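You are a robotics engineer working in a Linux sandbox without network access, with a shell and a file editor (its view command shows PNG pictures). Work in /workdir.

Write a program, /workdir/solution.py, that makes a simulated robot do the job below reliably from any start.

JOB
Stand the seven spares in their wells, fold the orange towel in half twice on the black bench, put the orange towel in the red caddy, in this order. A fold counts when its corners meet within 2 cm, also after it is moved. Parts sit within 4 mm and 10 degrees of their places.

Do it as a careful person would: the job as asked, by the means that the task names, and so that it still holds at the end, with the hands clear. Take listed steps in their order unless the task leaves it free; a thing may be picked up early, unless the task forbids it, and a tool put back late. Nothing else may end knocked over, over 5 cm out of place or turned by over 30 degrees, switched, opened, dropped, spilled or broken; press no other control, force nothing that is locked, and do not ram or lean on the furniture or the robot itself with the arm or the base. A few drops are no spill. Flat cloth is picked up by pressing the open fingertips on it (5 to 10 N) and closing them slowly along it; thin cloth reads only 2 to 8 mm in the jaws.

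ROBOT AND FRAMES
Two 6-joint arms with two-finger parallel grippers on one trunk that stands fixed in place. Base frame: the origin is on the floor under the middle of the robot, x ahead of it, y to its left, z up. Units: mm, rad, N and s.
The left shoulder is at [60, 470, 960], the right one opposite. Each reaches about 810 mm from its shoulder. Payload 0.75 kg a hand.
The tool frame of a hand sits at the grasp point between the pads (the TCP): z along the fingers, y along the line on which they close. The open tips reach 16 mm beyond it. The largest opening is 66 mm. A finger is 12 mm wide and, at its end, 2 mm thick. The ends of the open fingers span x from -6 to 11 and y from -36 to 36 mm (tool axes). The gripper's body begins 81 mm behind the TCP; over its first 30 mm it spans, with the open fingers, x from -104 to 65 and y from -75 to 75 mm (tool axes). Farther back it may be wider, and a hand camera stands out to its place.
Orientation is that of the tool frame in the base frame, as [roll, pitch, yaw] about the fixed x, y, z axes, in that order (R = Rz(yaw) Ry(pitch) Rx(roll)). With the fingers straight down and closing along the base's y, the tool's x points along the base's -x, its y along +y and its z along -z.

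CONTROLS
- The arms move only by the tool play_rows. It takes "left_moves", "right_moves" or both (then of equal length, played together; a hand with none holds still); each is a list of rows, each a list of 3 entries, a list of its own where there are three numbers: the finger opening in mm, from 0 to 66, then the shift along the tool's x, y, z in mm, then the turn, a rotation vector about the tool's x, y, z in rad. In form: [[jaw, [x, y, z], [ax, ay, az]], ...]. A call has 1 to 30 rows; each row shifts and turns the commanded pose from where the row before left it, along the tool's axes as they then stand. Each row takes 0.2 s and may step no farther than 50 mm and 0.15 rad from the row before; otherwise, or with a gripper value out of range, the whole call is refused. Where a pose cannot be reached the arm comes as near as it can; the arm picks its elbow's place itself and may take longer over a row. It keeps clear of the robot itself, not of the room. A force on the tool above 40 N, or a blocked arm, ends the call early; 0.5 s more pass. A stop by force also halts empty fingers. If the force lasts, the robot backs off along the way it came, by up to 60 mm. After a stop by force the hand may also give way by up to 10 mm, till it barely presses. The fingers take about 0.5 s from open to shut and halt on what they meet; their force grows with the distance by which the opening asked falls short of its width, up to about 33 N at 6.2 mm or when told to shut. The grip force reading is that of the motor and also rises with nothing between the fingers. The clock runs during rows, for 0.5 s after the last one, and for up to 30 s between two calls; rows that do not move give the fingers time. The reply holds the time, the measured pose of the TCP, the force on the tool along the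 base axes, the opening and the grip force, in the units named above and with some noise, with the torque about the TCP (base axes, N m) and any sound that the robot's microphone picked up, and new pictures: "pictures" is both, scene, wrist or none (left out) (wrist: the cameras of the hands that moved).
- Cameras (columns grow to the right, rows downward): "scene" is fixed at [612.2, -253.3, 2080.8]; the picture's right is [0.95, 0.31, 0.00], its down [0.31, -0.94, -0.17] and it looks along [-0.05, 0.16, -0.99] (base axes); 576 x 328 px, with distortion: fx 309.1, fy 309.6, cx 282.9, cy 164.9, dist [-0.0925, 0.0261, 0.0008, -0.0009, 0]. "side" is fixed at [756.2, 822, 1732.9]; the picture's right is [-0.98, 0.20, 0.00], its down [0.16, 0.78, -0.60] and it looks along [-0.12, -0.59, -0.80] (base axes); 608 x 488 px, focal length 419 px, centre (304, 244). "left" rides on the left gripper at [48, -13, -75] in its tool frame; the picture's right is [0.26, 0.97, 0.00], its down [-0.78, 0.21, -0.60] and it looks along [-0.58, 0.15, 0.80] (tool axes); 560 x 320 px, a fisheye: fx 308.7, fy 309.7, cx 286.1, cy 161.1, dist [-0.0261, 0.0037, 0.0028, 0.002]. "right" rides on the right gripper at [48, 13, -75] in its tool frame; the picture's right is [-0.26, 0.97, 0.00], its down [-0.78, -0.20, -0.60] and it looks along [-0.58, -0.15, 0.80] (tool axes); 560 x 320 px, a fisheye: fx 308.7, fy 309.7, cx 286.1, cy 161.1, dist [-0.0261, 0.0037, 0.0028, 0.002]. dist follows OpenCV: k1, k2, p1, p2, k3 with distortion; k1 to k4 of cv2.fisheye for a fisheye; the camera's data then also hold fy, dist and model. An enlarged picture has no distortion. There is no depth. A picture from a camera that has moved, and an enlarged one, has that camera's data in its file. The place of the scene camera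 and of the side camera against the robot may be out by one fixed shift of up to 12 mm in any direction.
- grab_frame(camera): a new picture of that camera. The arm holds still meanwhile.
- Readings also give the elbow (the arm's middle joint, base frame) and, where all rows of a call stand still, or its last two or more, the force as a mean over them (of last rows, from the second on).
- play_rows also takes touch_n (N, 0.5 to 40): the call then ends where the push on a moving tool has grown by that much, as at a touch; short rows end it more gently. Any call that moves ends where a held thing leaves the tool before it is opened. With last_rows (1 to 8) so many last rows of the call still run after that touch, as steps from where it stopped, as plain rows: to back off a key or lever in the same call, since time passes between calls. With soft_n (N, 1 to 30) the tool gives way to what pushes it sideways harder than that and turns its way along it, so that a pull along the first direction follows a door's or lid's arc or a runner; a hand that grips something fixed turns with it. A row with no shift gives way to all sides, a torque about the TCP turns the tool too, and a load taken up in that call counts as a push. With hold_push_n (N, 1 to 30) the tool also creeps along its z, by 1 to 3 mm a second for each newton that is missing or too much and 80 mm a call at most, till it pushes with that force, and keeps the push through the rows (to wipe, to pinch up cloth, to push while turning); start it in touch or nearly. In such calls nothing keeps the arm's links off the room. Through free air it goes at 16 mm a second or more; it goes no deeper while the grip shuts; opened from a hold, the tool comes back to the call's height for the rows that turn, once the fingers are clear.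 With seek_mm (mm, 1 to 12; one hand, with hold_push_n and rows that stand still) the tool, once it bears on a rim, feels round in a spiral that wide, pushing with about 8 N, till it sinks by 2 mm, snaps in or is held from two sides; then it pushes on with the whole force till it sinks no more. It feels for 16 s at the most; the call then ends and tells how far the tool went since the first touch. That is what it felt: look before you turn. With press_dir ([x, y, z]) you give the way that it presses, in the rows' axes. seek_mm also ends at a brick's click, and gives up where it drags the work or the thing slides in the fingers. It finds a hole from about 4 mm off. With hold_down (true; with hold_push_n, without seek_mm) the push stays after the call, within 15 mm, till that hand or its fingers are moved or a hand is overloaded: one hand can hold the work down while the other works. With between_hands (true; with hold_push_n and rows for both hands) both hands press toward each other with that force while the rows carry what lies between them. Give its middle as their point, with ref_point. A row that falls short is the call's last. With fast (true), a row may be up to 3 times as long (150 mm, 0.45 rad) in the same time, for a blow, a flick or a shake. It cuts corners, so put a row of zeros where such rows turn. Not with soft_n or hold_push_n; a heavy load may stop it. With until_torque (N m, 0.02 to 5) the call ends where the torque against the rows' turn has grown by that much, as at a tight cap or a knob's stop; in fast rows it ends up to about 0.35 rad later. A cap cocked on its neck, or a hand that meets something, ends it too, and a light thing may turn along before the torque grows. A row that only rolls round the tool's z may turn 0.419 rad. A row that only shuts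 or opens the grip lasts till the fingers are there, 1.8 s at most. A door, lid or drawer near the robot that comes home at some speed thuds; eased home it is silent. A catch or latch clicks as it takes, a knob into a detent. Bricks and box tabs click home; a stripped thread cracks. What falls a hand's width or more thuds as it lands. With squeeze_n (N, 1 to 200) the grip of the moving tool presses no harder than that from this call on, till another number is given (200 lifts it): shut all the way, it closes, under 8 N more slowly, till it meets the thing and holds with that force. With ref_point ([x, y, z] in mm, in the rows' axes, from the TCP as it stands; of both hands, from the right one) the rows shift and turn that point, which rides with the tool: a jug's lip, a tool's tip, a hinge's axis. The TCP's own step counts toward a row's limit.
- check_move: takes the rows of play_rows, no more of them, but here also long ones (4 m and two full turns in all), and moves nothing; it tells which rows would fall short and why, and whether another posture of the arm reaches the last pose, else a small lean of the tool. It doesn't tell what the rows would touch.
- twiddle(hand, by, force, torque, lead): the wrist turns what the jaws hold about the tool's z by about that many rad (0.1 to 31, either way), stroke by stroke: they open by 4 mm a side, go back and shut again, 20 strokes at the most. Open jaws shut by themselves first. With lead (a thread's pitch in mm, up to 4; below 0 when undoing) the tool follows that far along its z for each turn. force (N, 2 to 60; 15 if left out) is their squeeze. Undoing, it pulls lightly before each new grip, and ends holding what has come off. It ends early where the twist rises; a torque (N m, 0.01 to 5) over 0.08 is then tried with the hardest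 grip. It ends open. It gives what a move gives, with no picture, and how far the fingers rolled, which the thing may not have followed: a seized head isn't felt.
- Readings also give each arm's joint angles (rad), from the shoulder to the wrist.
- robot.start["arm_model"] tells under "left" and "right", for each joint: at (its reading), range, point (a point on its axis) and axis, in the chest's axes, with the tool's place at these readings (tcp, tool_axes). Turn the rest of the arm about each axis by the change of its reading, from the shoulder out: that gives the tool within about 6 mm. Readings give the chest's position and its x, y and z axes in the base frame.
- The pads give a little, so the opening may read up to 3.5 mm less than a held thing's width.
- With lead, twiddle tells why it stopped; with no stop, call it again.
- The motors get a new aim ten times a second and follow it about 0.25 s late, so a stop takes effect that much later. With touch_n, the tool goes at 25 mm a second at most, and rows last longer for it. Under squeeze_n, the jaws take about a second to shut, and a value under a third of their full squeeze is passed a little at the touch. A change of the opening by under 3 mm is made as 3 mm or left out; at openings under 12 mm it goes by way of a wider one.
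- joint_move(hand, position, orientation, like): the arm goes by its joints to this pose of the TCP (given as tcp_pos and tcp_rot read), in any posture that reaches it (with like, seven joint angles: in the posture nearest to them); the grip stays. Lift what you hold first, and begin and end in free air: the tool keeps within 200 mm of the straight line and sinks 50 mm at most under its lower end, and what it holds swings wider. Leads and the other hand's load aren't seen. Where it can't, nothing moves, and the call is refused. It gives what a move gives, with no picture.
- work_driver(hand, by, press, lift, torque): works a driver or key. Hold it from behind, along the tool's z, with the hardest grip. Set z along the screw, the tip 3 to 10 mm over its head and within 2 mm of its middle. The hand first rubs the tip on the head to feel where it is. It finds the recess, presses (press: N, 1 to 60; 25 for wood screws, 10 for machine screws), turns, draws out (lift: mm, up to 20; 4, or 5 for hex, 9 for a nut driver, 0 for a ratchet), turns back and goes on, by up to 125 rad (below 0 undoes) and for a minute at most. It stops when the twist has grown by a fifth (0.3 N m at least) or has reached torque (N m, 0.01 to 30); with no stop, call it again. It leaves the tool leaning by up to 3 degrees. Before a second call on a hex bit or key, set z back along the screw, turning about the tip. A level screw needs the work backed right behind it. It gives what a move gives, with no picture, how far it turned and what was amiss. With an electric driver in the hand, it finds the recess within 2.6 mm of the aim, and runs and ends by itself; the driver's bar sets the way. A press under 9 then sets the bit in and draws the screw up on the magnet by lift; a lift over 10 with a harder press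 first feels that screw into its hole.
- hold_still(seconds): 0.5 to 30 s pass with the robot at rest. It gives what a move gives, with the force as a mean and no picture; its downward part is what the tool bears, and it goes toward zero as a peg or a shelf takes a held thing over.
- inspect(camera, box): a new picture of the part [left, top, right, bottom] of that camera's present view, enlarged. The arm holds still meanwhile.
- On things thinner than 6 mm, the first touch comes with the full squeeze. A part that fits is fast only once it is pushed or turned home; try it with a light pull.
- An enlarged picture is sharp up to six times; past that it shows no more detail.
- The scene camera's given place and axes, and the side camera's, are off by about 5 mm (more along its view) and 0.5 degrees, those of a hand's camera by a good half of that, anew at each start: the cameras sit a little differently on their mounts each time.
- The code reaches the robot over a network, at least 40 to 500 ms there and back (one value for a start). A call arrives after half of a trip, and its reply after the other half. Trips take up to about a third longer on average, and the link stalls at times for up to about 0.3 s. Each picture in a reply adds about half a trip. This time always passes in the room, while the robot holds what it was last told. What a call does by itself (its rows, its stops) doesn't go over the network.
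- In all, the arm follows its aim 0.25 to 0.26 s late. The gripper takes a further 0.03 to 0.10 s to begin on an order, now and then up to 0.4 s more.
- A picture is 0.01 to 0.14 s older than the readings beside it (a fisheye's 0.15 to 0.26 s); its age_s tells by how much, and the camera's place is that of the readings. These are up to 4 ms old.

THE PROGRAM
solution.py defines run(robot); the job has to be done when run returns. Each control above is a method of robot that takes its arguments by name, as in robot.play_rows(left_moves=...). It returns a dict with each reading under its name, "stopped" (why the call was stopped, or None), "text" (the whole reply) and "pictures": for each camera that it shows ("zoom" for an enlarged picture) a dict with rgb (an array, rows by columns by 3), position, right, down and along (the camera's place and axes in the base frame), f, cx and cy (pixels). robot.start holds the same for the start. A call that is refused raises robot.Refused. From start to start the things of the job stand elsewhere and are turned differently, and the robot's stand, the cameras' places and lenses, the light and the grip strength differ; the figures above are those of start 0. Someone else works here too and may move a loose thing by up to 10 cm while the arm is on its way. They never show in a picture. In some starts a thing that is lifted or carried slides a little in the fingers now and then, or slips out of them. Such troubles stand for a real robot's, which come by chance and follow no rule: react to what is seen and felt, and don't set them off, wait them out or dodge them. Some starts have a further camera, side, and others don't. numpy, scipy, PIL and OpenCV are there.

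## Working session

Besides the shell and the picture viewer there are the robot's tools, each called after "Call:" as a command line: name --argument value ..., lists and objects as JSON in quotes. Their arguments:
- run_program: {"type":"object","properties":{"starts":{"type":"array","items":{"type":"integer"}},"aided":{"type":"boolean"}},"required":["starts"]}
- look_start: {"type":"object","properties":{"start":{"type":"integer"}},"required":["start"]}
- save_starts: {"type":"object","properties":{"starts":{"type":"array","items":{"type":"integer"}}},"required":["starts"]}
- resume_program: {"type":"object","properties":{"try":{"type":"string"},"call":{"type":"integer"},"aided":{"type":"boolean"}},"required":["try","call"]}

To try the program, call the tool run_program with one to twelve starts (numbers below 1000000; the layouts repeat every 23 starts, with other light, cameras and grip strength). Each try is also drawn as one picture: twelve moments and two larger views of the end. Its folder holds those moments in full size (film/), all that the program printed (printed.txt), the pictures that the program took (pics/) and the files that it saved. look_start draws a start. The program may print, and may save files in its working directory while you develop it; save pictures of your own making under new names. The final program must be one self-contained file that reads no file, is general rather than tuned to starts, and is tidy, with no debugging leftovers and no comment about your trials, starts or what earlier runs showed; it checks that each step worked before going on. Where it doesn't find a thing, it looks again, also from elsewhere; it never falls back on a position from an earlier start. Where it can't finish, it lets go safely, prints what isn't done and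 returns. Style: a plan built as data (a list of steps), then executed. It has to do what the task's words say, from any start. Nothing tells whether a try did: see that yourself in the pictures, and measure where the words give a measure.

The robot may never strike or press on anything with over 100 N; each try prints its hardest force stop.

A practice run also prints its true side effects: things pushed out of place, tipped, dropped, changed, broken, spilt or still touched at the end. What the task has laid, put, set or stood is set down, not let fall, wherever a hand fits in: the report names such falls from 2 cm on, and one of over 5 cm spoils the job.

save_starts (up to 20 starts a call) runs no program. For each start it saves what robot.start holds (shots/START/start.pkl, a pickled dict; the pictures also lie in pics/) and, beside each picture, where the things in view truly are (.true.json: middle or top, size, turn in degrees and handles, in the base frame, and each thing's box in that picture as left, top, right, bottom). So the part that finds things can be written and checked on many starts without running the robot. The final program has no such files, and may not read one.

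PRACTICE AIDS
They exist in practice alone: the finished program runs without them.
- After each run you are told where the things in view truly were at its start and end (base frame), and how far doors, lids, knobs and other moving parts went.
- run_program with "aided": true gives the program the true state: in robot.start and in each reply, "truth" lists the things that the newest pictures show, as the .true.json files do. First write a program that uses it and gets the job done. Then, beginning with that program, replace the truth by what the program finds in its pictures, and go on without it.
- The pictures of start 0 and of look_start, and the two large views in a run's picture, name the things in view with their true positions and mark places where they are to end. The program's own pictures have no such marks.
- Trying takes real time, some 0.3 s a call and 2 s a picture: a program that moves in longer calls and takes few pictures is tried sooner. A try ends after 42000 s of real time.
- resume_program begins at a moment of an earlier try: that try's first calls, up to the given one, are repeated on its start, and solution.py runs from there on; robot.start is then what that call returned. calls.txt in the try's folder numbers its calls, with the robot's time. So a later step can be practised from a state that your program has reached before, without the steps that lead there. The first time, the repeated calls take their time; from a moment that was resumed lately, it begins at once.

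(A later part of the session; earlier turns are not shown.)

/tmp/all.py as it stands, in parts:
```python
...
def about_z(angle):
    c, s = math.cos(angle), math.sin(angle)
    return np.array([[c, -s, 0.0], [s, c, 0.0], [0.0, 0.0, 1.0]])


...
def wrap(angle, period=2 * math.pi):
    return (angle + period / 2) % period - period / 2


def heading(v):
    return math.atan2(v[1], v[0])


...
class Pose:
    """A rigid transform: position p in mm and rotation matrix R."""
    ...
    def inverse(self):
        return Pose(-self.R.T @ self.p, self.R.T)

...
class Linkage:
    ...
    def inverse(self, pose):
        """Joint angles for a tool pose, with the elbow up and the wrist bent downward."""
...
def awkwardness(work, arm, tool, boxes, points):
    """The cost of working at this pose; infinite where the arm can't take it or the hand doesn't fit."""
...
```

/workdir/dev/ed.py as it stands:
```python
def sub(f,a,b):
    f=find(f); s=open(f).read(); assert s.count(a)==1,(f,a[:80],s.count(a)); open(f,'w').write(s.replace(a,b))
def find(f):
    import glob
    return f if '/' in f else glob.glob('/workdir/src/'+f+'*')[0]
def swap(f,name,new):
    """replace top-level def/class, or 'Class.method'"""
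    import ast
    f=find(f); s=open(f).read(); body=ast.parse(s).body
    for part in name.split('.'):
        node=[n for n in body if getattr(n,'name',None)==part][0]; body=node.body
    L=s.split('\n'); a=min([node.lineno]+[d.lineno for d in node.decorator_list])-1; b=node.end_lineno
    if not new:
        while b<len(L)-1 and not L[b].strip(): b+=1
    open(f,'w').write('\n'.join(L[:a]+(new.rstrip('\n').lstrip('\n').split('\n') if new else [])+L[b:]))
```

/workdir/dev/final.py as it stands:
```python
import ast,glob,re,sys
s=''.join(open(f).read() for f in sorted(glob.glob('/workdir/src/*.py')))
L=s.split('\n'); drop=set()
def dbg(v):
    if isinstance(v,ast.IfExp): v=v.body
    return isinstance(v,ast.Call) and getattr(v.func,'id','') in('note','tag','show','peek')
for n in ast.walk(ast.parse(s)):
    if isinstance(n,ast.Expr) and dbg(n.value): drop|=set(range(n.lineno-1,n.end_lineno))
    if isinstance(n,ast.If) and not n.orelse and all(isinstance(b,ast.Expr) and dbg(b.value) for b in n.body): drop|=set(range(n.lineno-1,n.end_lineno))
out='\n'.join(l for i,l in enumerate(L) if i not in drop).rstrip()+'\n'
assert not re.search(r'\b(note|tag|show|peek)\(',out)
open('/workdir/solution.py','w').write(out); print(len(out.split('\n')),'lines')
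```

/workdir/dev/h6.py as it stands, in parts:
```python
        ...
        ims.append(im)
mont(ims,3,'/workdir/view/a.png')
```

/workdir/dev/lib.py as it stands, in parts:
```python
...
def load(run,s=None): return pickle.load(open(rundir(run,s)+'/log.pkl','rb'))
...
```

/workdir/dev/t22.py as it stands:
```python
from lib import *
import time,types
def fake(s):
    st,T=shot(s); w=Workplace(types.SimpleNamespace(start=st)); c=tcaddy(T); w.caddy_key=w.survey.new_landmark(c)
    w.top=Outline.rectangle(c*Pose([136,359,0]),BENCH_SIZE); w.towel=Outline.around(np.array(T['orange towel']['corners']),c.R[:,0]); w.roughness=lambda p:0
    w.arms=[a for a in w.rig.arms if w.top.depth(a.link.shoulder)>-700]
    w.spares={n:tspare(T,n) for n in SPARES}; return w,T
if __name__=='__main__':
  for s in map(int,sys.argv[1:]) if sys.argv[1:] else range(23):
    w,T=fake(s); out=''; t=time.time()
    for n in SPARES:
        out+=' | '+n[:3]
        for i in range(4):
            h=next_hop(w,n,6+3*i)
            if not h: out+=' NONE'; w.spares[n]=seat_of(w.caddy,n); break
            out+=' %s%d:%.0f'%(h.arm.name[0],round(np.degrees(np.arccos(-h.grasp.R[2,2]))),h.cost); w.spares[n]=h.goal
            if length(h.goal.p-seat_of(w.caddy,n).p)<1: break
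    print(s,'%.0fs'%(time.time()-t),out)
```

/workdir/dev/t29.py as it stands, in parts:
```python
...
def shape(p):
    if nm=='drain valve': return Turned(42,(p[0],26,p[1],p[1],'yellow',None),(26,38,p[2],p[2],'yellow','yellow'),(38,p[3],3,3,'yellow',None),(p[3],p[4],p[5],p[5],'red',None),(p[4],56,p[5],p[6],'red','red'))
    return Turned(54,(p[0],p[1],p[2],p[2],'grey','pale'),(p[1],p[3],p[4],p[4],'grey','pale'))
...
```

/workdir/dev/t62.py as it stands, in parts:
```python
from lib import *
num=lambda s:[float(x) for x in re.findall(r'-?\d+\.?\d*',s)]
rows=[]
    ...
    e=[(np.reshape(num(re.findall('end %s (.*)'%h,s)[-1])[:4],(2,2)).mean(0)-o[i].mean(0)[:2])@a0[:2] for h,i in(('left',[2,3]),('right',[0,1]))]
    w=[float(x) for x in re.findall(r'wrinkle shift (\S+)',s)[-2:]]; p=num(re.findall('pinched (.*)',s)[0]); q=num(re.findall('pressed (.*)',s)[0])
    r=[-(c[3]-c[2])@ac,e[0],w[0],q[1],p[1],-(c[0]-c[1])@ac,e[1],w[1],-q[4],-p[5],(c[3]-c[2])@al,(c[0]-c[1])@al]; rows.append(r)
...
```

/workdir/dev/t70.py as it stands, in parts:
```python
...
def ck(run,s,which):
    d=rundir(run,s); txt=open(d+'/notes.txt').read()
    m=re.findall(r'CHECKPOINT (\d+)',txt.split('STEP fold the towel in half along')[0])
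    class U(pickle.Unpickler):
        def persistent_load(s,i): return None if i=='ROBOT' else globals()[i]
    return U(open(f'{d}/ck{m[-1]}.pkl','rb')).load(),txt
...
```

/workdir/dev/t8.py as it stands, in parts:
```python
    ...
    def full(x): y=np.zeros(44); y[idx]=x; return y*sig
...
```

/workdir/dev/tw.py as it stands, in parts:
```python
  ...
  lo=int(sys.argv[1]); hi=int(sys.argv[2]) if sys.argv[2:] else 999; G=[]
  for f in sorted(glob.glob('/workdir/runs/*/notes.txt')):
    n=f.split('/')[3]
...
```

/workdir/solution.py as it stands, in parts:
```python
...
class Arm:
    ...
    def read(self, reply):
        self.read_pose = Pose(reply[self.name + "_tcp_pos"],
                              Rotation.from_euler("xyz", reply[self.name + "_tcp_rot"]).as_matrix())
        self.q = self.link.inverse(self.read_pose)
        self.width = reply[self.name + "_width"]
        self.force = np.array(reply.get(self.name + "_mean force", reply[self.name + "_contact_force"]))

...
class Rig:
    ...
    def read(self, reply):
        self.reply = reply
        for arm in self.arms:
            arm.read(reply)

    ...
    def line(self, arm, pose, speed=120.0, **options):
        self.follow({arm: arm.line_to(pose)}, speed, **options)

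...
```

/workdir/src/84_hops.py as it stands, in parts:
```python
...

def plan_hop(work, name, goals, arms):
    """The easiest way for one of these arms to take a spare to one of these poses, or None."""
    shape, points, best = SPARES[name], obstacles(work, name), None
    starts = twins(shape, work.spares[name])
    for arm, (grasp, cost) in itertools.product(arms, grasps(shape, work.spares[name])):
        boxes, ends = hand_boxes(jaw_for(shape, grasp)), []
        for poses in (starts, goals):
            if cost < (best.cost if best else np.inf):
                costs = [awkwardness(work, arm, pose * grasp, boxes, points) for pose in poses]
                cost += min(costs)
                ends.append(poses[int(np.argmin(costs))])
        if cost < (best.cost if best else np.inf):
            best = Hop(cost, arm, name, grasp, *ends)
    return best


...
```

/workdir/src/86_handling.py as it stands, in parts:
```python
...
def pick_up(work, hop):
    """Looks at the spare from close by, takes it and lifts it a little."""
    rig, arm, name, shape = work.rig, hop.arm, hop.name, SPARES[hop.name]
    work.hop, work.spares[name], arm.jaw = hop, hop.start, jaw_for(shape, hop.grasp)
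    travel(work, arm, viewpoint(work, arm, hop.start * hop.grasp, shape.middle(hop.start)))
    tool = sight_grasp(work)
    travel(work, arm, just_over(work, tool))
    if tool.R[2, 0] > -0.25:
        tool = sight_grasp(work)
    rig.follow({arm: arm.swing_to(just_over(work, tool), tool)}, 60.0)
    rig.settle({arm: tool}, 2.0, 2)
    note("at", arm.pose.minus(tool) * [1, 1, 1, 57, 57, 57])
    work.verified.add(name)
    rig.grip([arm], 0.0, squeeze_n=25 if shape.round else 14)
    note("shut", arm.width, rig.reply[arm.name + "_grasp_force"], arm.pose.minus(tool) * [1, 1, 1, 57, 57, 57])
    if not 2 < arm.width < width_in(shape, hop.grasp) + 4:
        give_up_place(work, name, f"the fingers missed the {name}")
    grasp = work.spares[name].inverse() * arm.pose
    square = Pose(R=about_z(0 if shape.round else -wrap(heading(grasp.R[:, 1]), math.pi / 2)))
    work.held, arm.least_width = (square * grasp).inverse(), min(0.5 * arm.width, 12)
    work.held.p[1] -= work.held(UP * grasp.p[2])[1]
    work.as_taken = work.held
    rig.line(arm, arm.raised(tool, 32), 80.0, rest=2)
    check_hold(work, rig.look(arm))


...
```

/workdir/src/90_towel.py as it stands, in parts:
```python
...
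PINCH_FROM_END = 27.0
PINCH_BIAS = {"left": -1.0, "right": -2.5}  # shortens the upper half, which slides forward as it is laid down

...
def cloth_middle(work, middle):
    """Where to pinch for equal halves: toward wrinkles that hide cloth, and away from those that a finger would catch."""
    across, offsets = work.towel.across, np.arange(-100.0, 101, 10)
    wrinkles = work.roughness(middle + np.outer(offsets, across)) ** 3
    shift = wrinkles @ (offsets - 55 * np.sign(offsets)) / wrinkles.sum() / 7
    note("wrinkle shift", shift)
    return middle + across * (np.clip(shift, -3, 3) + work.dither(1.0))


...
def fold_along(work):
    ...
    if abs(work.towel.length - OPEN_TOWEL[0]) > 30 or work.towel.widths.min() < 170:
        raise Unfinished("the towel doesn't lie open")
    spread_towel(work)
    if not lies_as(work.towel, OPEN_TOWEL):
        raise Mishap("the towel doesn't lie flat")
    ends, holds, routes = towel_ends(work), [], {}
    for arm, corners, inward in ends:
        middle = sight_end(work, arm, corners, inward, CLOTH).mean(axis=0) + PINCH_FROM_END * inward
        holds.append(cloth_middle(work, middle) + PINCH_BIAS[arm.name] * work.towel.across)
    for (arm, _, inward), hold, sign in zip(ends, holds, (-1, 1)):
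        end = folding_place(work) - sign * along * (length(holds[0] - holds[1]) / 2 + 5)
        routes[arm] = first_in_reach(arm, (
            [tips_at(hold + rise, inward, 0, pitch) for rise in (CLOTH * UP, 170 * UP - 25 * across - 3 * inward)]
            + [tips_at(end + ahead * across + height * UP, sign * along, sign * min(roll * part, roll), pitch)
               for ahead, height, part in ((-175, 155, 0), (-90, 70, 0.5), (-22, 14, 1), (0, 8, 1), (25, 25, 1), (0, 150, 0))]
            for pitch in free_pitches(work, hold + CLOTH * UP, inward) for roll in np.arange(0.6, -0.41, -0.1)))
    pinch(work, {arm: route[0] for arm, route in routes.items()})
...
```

```bash
cd /workdir/dev && cat > tw6.py <<'E'
from tw import *
import pickle
import cv2
A=[]
for f in sorted(glob.glob('/workdir/runs/*/notes.txt')):
    n=f.split('/')[3]
    if int(n[:3])<int(sys.argv[1]): continue
    t=open(f).read()
    if 'STEP fold the towel in half along' not in t: continue
    t=t.split('STEP fold the towel in half along')[1].split('STEP')[0]
    m=re.search(r'PINCH_BIAS = (\{.*?\})',open(f.replace('notes.txt','solution.py')).read())
    if not m or 'MISHAP' in t or 'slid' in t or t.count('pinched')!=1: continue
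    bias=eval(m[1]); T=[np.array(re.findall(r'-?\d+',l.split('TRUE')[1].split('))')[0]),float).reshape(4,3)[:,:2] for l in t.split('\n') if 'TRUE' in l]
    if len(T)<2: continue
    c,e=T[0],T[-1]; ac=(c[1]+c[2]-c[0]-c[3]); ac/=np.linalg.norm(ac); al=e[2]-e[1]; al/=np.linalg.norm(al); ac2=np.array([al[1],-al[0]])
    nums=lambda s:np.array(re.findall(r'-?\d+\.?\d*',s),float)
    sh=[float(x) for x in re.findall(r'wrinkle shift (\S+)',t)]; pin=nums(t.split('pinched')[1].split('\n')[0]).reshape(2,4); pr=nums(t.split('pressed')[1].split('\n')[0]).reshape(2,3)
    for i,(h,a,b) in enumerate((('left',3,2),('right',0,1))):
        est=nums(t.split('end '+h)[1].split(']')[0]).reshape(2,2); sg=(1,-1)[i]
        A.append((i,int(n[:3]),int(n.split('start')[1]),(est.mean(0)-(c[a]+c[b])/2)@ac,np.clip(sh[i],-3,3),bias[h],sg*pr[i,1],sg*pin[i,1],pin[i,3],(e[a]-e[b])@ac2,(e[a]-e[b])@al,np.linalg.norm(c[a]-c[b]),np.linalg.norm(est[0]-est[1])))
A=np.array(A); np.set_printoptions(precision=1)
im=np.full((520,1000,3),255,np.uint8)
for i in (0,1):
    B=A[A[:,0]==i]; print(len(B),'mean',B[:,3:].mean(0),'\n   sd',B[:,3:].std(0))
    X=np.column_stack([B[:,3:8],np.ones(len(B))]); k=np.linalg.lstsq(X,B[:,9],rcond=None)[0]; print('  coef',k,(B[:,9]-X@k).std())
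    for g in range(-10,11,2): cv2.line(im,(250+500*i+22*g,0),(250+500*i+22*g,520),(0,0,0) if g==0 else (220,220,220))
    for g in range(-20,31,10): cv2.line(im,(0,300-10*g),(1000,300-10*g),(0,0,0) if g==0 else (220,220,220))
    for b in B: cv2.circle(im,(int(250+500*i+22*(b[3]+b[4]+b[5]+b[6])),int(300-10*b[9])),3,(0,0,255) if b[8]>5.5 else (255,0,0),-1)
cv2.imwrite('/workdir/view/a.png',im); pickle.dump(A,open('f1.pkl','wb'))
E
python3 tw6.py 50
```

```text
58 mean [  1.8  -1.2  -0.9   0.3   3.7   4.2  -5.1  -1.  244.3 244.5] 
   sd [4.1 0.5 0.2 1.2 2.  0.9 4.1 3.5 0.5 1.1]
  coef [-0.  -0.7 -1.2 -1.2  0.2 -7.3] 3.8281582372881657
58 mean [  1.3   1.9  -3.6   0.4   4.6   4.5  -0.3  -1.9 252.7 256.8] 
   sd [3.2 0.8 1.3 1.2 2.  0.7 7.3 3.  0.4 0.9]
  coef [ -0.1  -0.   -3.7  -2.4  -0.2 -11. ] 5.065626699182688
```

View /workdir/view/a.png

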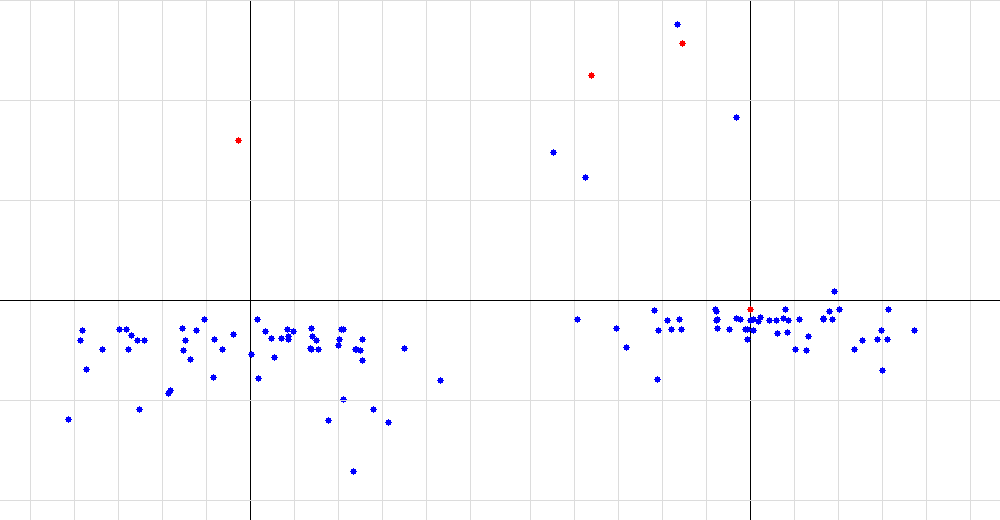

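```bash
cd /workdir/dev && python3 - <<'E'
import pickle,numpy as np
A=pickle.load(open('f1.pkl','rb'))
for i in (0,1):
    B=A[A[:,0]==i]; x=B[:,4]+B[:,5]+B[:,6]; o=np.argsort(x)
    print(' '.join('%.1f:%d'%(x[j],round(B[j,9])) for j in o))
L=A[A[:,0]==0]; R=A[A[:,0]==1]
for l,r in zip(L,R):
    if l[9]<-7.5: print(int(l[1]),int(l[2]),int(l[2])%23,np.round(l[4:],1),np.round(r[[4,5,6,8,9]],1))
E
```

```text
-5.0:-4 -4.3:-2 -4.2:-3 -3.8:-3 -3.8:-5 -3.4:-3 -3.2:-4 -3.0:-3 -2.9:-4 -2.7:-5 -2.7:-3 -2.6:-4 -2.5:16 -2.5:-4 -2.5:-5 -2.5:-3 -2.5:-3 -2.4:-3 -2.4:-2 -2.3:-3 -2.2:-10 -2.2:-7 -2.1:-12 -2.0:-6 -2.0:-5 -2.0:-8 -1.9:-4 -1.9:-6 -1.8:-4 -1.7:-3 -1.7:-8 -1.7:-5 -1.6:-4 -1.6:-5 -1.6:-5 -1.5:-3 -1.5:-3 -1.5:-12 -1.5:-5 -1.4:-4 -1.3:-5 -1.1:-4 -1.1:-5 -1.0:-4 -1.0:-5 -0.8:-4 -0.7:-12 -0.6:-5 -0.6:-4 -0.6:-9 -0.5:-17 -0.3:-6 -0.3:-11 0.7:-11 0.8:-9 1.4:-5 1.8:-4 1.9:-8
-5.1:22 -4.9:26 -4.7:12 -4.6:-1 -4.5:18 -4.3:28 -4.0:15 -3.7:-1 -3.5:-2 -3.1:-2 -3.0:-2 -2.9:-2 -2.9:-1 -2.6:-3 -2.3:-2 -2.1:-3 -1.9:-3 -1.9:-3 -1.9:-2 -1.9:1 -1.8:-1 -1.8:-2 -1.7:-3 -1.5:-4 -1.5:-2 -1.3:-3 -1.1:-2 -1.1:-2 -1.0:-3 -1.0:-2 -0.9:-3 -0.7:-8 -0.7:-3 -0.7:-5 -0.6:-3 -0.6:-2 -0.5:-2 -0.3:-2 -0.2:-4 -0.1:-2 -0.1:-5 -0.1:-4 0.0:-4 0.2:-2 0.3:-2 0.4:-2 0.4:-3 0.5:-1 0.7:-4 0.7:-3 1.0:-1 1.0:-2 1.2:-5 1.3:-7 1.4:-3 1.4:-1 1.8:-1 3.5:-5
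68 164 3 [-9.000e-01 -1.000e+00  2.000e-01  2.800e+00  3.900e+00 -7.700e+00
 -9.200e+00  2.440e+02  2.434e+02] [ 0.4 -3.  -2.1  4.2 12.3]
78 201 17 [-1.100e+00 -1.000e+00  2.800e+00  3.000e+00  3.800e+00 -1.100e+01
 -2.000e-01  2.435e+02  2.451e+02] [ 2.  -3.  -0.5  4.1 -4. ]
78 218 11 [ -1.5  -1.    0.3   8.1   4.1 -10.    0.  243.5 243.5] [ 3.  -3.   0.7  3.7 -3. ]
78 221 14 [-6.000e-01 -1.000e+00 -5.000e-01  1.400e+00  3.700e+00 -1.200e+01
  2.000e-01  2.441e+02  2.456e+02] [ 1.9 -3.  -0.7  4.  -2.1]
79 229 22 [ -0.5  -1.    0.9   5.8   4.   -9.    2.9 244.1 245. ] [ 2.8 -3.   0.6  4.  -1. ]
79 232 2 [ -1.6  -1.    1.1   5.4   3.9 -11.9  -1.7 245.  246.2] [ 2.9 -3.  -1.8  4.2 -1.9]
79 235 5 [-8.000e-01 -1.000e+00 -2.000e-01 -3.000e-01  3.800e+00 -7.900e+00
 -1.700e+00  2.441e+02  2.453e+02] [ 0.5 -3.   0.6  4.1 -3. ]
82 237 7 [ -1.5  -0.5   1.7   2.9   3.8 -11.   -0.6 244.3 244.1] [ 1.1 -6.   2.   4.6 -2. ]
82 241 11 [ -0.7  -0.5   3.1   6.2   4.   -8.1  -2.8 244.6 246. ] [ 1.8 -6.   2.4  4.4  0.9]
82 244 14 [ -1.   -0.5   0.8   4.    3.6 -12.3  -3.  244.1 244.7] [ 0.4 -6.   3.   3.9 -3.3]
82 246 16 [ -0.8  -0.5   2.1   4.1   3.7  -9.3  -9.7 244.2 245.2] [ 2.4 -6.  -0.4  4.4 14.7]
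87 265 12 [ -0.4  -1.    0.9   0.9   4.2 -17.1  -0.4 244.2 241.8] [ 0.5 -2.5  0.5  4.8 -1.8]
```

```bash
cd /workdir/dev && python3 - <<'E'
from ed import *
sub('90','PINCH_BIAS = {"left": -1.0, "right": -2.5}','PINCH_BIAS = -2.3')
sub('90','PINCH_BIAS[arm.name] *','PINCH_BIAS *')
sub('90','/ wrinkles.sum() / 7','/ wrinkles.sum() / 3')
sub('90','np.clip(shift, -3, 3)','np.clip(shift, -2, 2)')
sub('84','''def plan_hop(''','''def squared(shape, grasp):
    """The grasp once the shutting fingers have turned a carton square to them."""
    return Pose(R=about_z(0 if shape.round else -wrap(heading(grasp.R[:, 1]), math.pi / 2))) * grasp


def plan_hop(''')
sub('84','''        for poses in (starts, goals):
            if cost < (best.cost if best else np.inf):
                costs = [awkwardness(work, arm, pose * grasp, boxes, points) for pose in poses]''','''        for poses, hold in ((starts, grasp), (goals, squared(shape, grasp))):
            if cost < (best.cost if best else np.inf):
                costs = [awkwardness(work, arm, pose * hold, boxes, points) for pose in poses]''')
sub('86','''    grasp = work.spares[name].inverse() * arm.pose
    square = Pose(R=about_z(0 if shape.round else -wrap(heading(grasp.R[:, 1]), math.pi / 2)))
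    work.held, arm.least_width = (square * grasp).inverse(), min(0.5 * arm.width, 12)''','''    grasp = squared(shape, work.spares[name].inverse() * arm.pose)
    work.held, arm.least_width = grasp.inverse(), min(0.5 * arm.width, 12)''')
E
sed -i "s/m=re.search(r'PINCH_BIAS = (\\\\{.\*?\\\\})'/m=re.search(r'PINCH_BIAS = (\\\\{.*?\\\\}|\\\\S+)'/; s/bias=eval(m\[1\]);/bias=eval(m[1]); lim=3 if isinstance(bias,dict) else 2; bias=bias if lim==3 else dict(left=bias,right=bias);/; s/np.clip(sh\[i\],-3,3)/np.clip(sh[i],-lim,lim)/" tw6.py; grep -n "PINCH_BIAS" tw6.py; python3 t22.py 259 6 29; cat ../src/80_scene.py
```

```text
11:    m=re.search(r'PINCH_BIAS = (\{.*?\}|\S+)',open(f.replace('notes.txt','solution.py')).read())
259 7s  | gre l0:1 r0:2 | des l0:1 r0:1 | the l55:8 r0:2 | dra l0:1 r0:2 | ano l0:1 r0:1 | sea l0:1 r0:1 | lam l0:1 r0:2
6 6s  | gre l0:1 r0:2 | des l0:1 r0:1 | the l50:7 r0:2 | dra l0:1 r0:2 | ano l0:1 r0:1 | sea l0:1 r0:1 | lam l0:1 r0:2
29 6s  | gre l0:1 r0:2 | des l0:1 r0:1 | the l55:6 r0:2 | dra l0:1 r0:2 | ano l0:1 r0:1 | sea l0:1 r0:1 | lam l0:1 r0:2
# ---------------------------------------------------------------- the workplace

class Workplace:
    """What is known of the bench and the things on it."""

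    def __init__(self, robot):
        self.rig = Rig(robot)
        self.survey, self.arms = self.rig.survey, self.rig.arms
        self.caddy_key = self.top = self.towel = self.roughness = None
        self.spares, self.seated = {}, set()
        self.verified = set()  # the spares that were told from the others from close by
        self.misses, self.bad_spots = [], []
        self.hop = self.held = self.as_taken = None
        self.attempt, self.dice = 0, np.random.default_rng(0)
        self.hem = self.lower_end = None  # from the top layer's end to its stripe; where the lower layers end

    @property
    def bench(self):
        return self.survey.bench

    @property
    def caddy(self):
        return self.survey.landmark(self.caddy_key)

    def dither(self, size):
        """Nothing at a step's first try, and something of about this size at later ones, so that they differ."""
        return self.dice.uniform(-size, size) * min(self.attempt, 3)


def caddy_corners(pose):
    return pose(np.column_stack([CORNER_SIGNS * CADDY_HALF, np.full(4, CADDY_RIM / 2)]))


def find_caddy(work):
    """Finds the caddy, and by it the bench's height, from overhead."""
    rig = work.rig
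    for _ in range(3):
        rig.park(*rig.arms)
        for rough in spot_caddy(rig.look())[:3]:
            view = rig.zoom(caddy_corners(rough), margin=30)
            ray = np.append(unit(rough.p - view.pose.p), np.zeros(3))
            fit = fit_caddy(view, rough, np.column_stack([loose(6, 6, 0, 0.01, 0.03), 40 * ray]))
            if fit.score > 0.45 - 0.02 * len(work.seated):
                work.caddy_key = work.survey.new_landmark(fit.pose)
                work.survey.add(work.caddy_key, fit)
                return
    raise Unfinished("the red caddy was not found")


def check_caddy(work):
    """Looks from overhead whether the caddy is still in its place, and finds it anew if not."""
    work.rig.park(*work.rig.arms)
    fit = Fit(work.rig.zoom(caddy_corners(work.caddy), margin=30), caddy_edges, work.caddy, loose(3, 3, spin=0.01))
    if fit.score < 0.25 or fit.strain > 1.5:
        note("caddy moved", fit.score, fit.strain)
        find_caddy(work)


def find_bench(work):
    """Finds the bench's top, which arms reach it, and the towel on it."""
    work.top = spot_bench(work.rig.look(), work.caddy)
    work.arms = [arm for arm in work.rig.arms if work.top.depth(arm.link.shoulder) > -600]
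    find_towel(work)


def find_towel(work):
    """Finds the towel's outline from overhead, and how wrinkled it is where."""
    rig = work.rig
    for _ in range(3):
        rig.park(*rig.arms)
        work.top = Outline([at_height(corner, work.bench) for corner in work.top.corners])
        rough = spot_towel(rig.look(), work.top)
        if rough:
            view = rig.zoom(rough.corners, margin=60)
            work.towel = towel = spot_towel(view, work.top) or rough
            work.roughness = lambda points: roughness(view, towel, points)
            tag(what="towel", corners=towel.corners)
            note("towel", towel.corners[:, :2].ravel(), towel.length, towel.widths, towel.misfit)
            return view
    raise Unfinished("the orange towel was not found")


def sight_caddy(work, view):
    """Fits the caddy in a picture and, where that works, improves the calibration by it."""
    fit = fit_caddy(view, work.caddy, work.survey.freedom(view, work.caddy.p, work.caddy_key))
    good = fit.score > 0.45 and fit.share > 0.12 and fit.strain < 6
    note("caddy", view.source[0], fit.score, fit.share, fit.strain, good)
    if good:
        work.survey.add(work.caddy_key, fit)
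    return good


def aimed(arm, eye, target, roll=0.0):
    """The tool pose that puts the hand's camera at eye with the target showing between the fingertips."""
    sight = arm.mount.R @ unit([0.0, -0.2, 1.0])
    wanted = unit(target - eye)
    R = hand_axes(heading(wanted))
    axis = np.cross(R @ sight, wanted)
    R = turn(wanted * roll) @ turn(unit(axis) * math.asin(length(axis))) @ R
    return Pose(eye - R @ arm.mount.p, R)


def calibration_pose(work, arm, target, steepest):
    """The reachable view of a target that tells most about the arm, or else the one that looks down most steeply."""
    survey, bearing = work.survey, heading(target - arm.link.shoulder)
    best = (-np.inf, None)
    for swing, radius, height, roll in itertools.product(
            (-0.9, -0.45, 0, 0.45, 0.9), (220, 330, 440, 540), (230, 320, 410), (-0.7, 0, 0.7)):
        eye = at_height(arm.link.shoulder + radius * level(bearing + swing), work.bench + height)
        pose = aimed(arm, eye, target, roll)
        steepness = height / length(target - eye)
        if arm.ease(pose) < 0.1 or steepness < 0.38 or not in_free_air(work, arm, pose):
            continue
        slope = survey.slope((arm.name, arm.link.inverse(pose), arm.mount), eye)[:, :survey.blocks["mount", "scene"].start]
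        spread = slope @ survey.spread[:slope.shape[1], :slope.shape[1]] @ slope.T
        gain = np.linalg.slogdet(spread + survey.JITTER)[1] - length(target - eye) / 500
        best = max(best, (min(steepness, 0.85) - abs(roll) - abs(swing) if steepest else gain, pose), key=lambda b: b[0])
    return best[1]


def in_free_air(work, arm, pose):
    """Whether a hand at this pose is well clear of the bench's things, the robot's stand and the other arm's rest."""
    others = [other.rest_pose().p for other in work.rig.arms if other is not arm]
    over_stand = pose.p[0] < 260 and abs(pose.p[1]) < 700
    return (pose.p[2] > work.bench + (200 if over_stand else 145) and length((pose.p - others[0])[:2]) > 330
            and length((pose.p - arm.link.shoulder)[:2]) > 200)


def calibrate(work, arm, count=6):
    """Looks at the caddy from several sides to learn the arm's joint offsets and its camera's mount."""
    rig, views, good = work.rig, [], 0
    while good < count and len(views) < count + 4:
        target = work.caddy([0, 60 - 7 * len(views), RACK_TOP])
        with contextlib.suppress(Mishap):
            rig.swing(arm, calibration_pose(work, arm, target, steepest=not views), rest=2)
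        far = length(arm.pose.p - target) > 400
        views.append(rig.zoom(caddy_corners(work.caddy), arm, 40 if good else 90) if far else rig.look(arm))
        good += sight_caddy(work, views[-1])
    if sum(sight_caddy(work, work.survey.withdraw(view)) for view in views) < 4:
        raise Mishap(f"the {arm.name} hand's camera can't make out the caddy")


def calibrate_arms(work):
    check_caddy(work)
    for arm in sorted(work.arms, key=lambda arm: arm.radius(work.caddy.p)):
        calibrate(work, arm)
        work.rig.park(arm)
```

```bash
cd /workdir && python3 dev/final.py && python3 dev/lint.py solution.py full; cp solution.py dev/final_v2.py
```

```text
2665 lines
unused local flanks eye
long lines []
```

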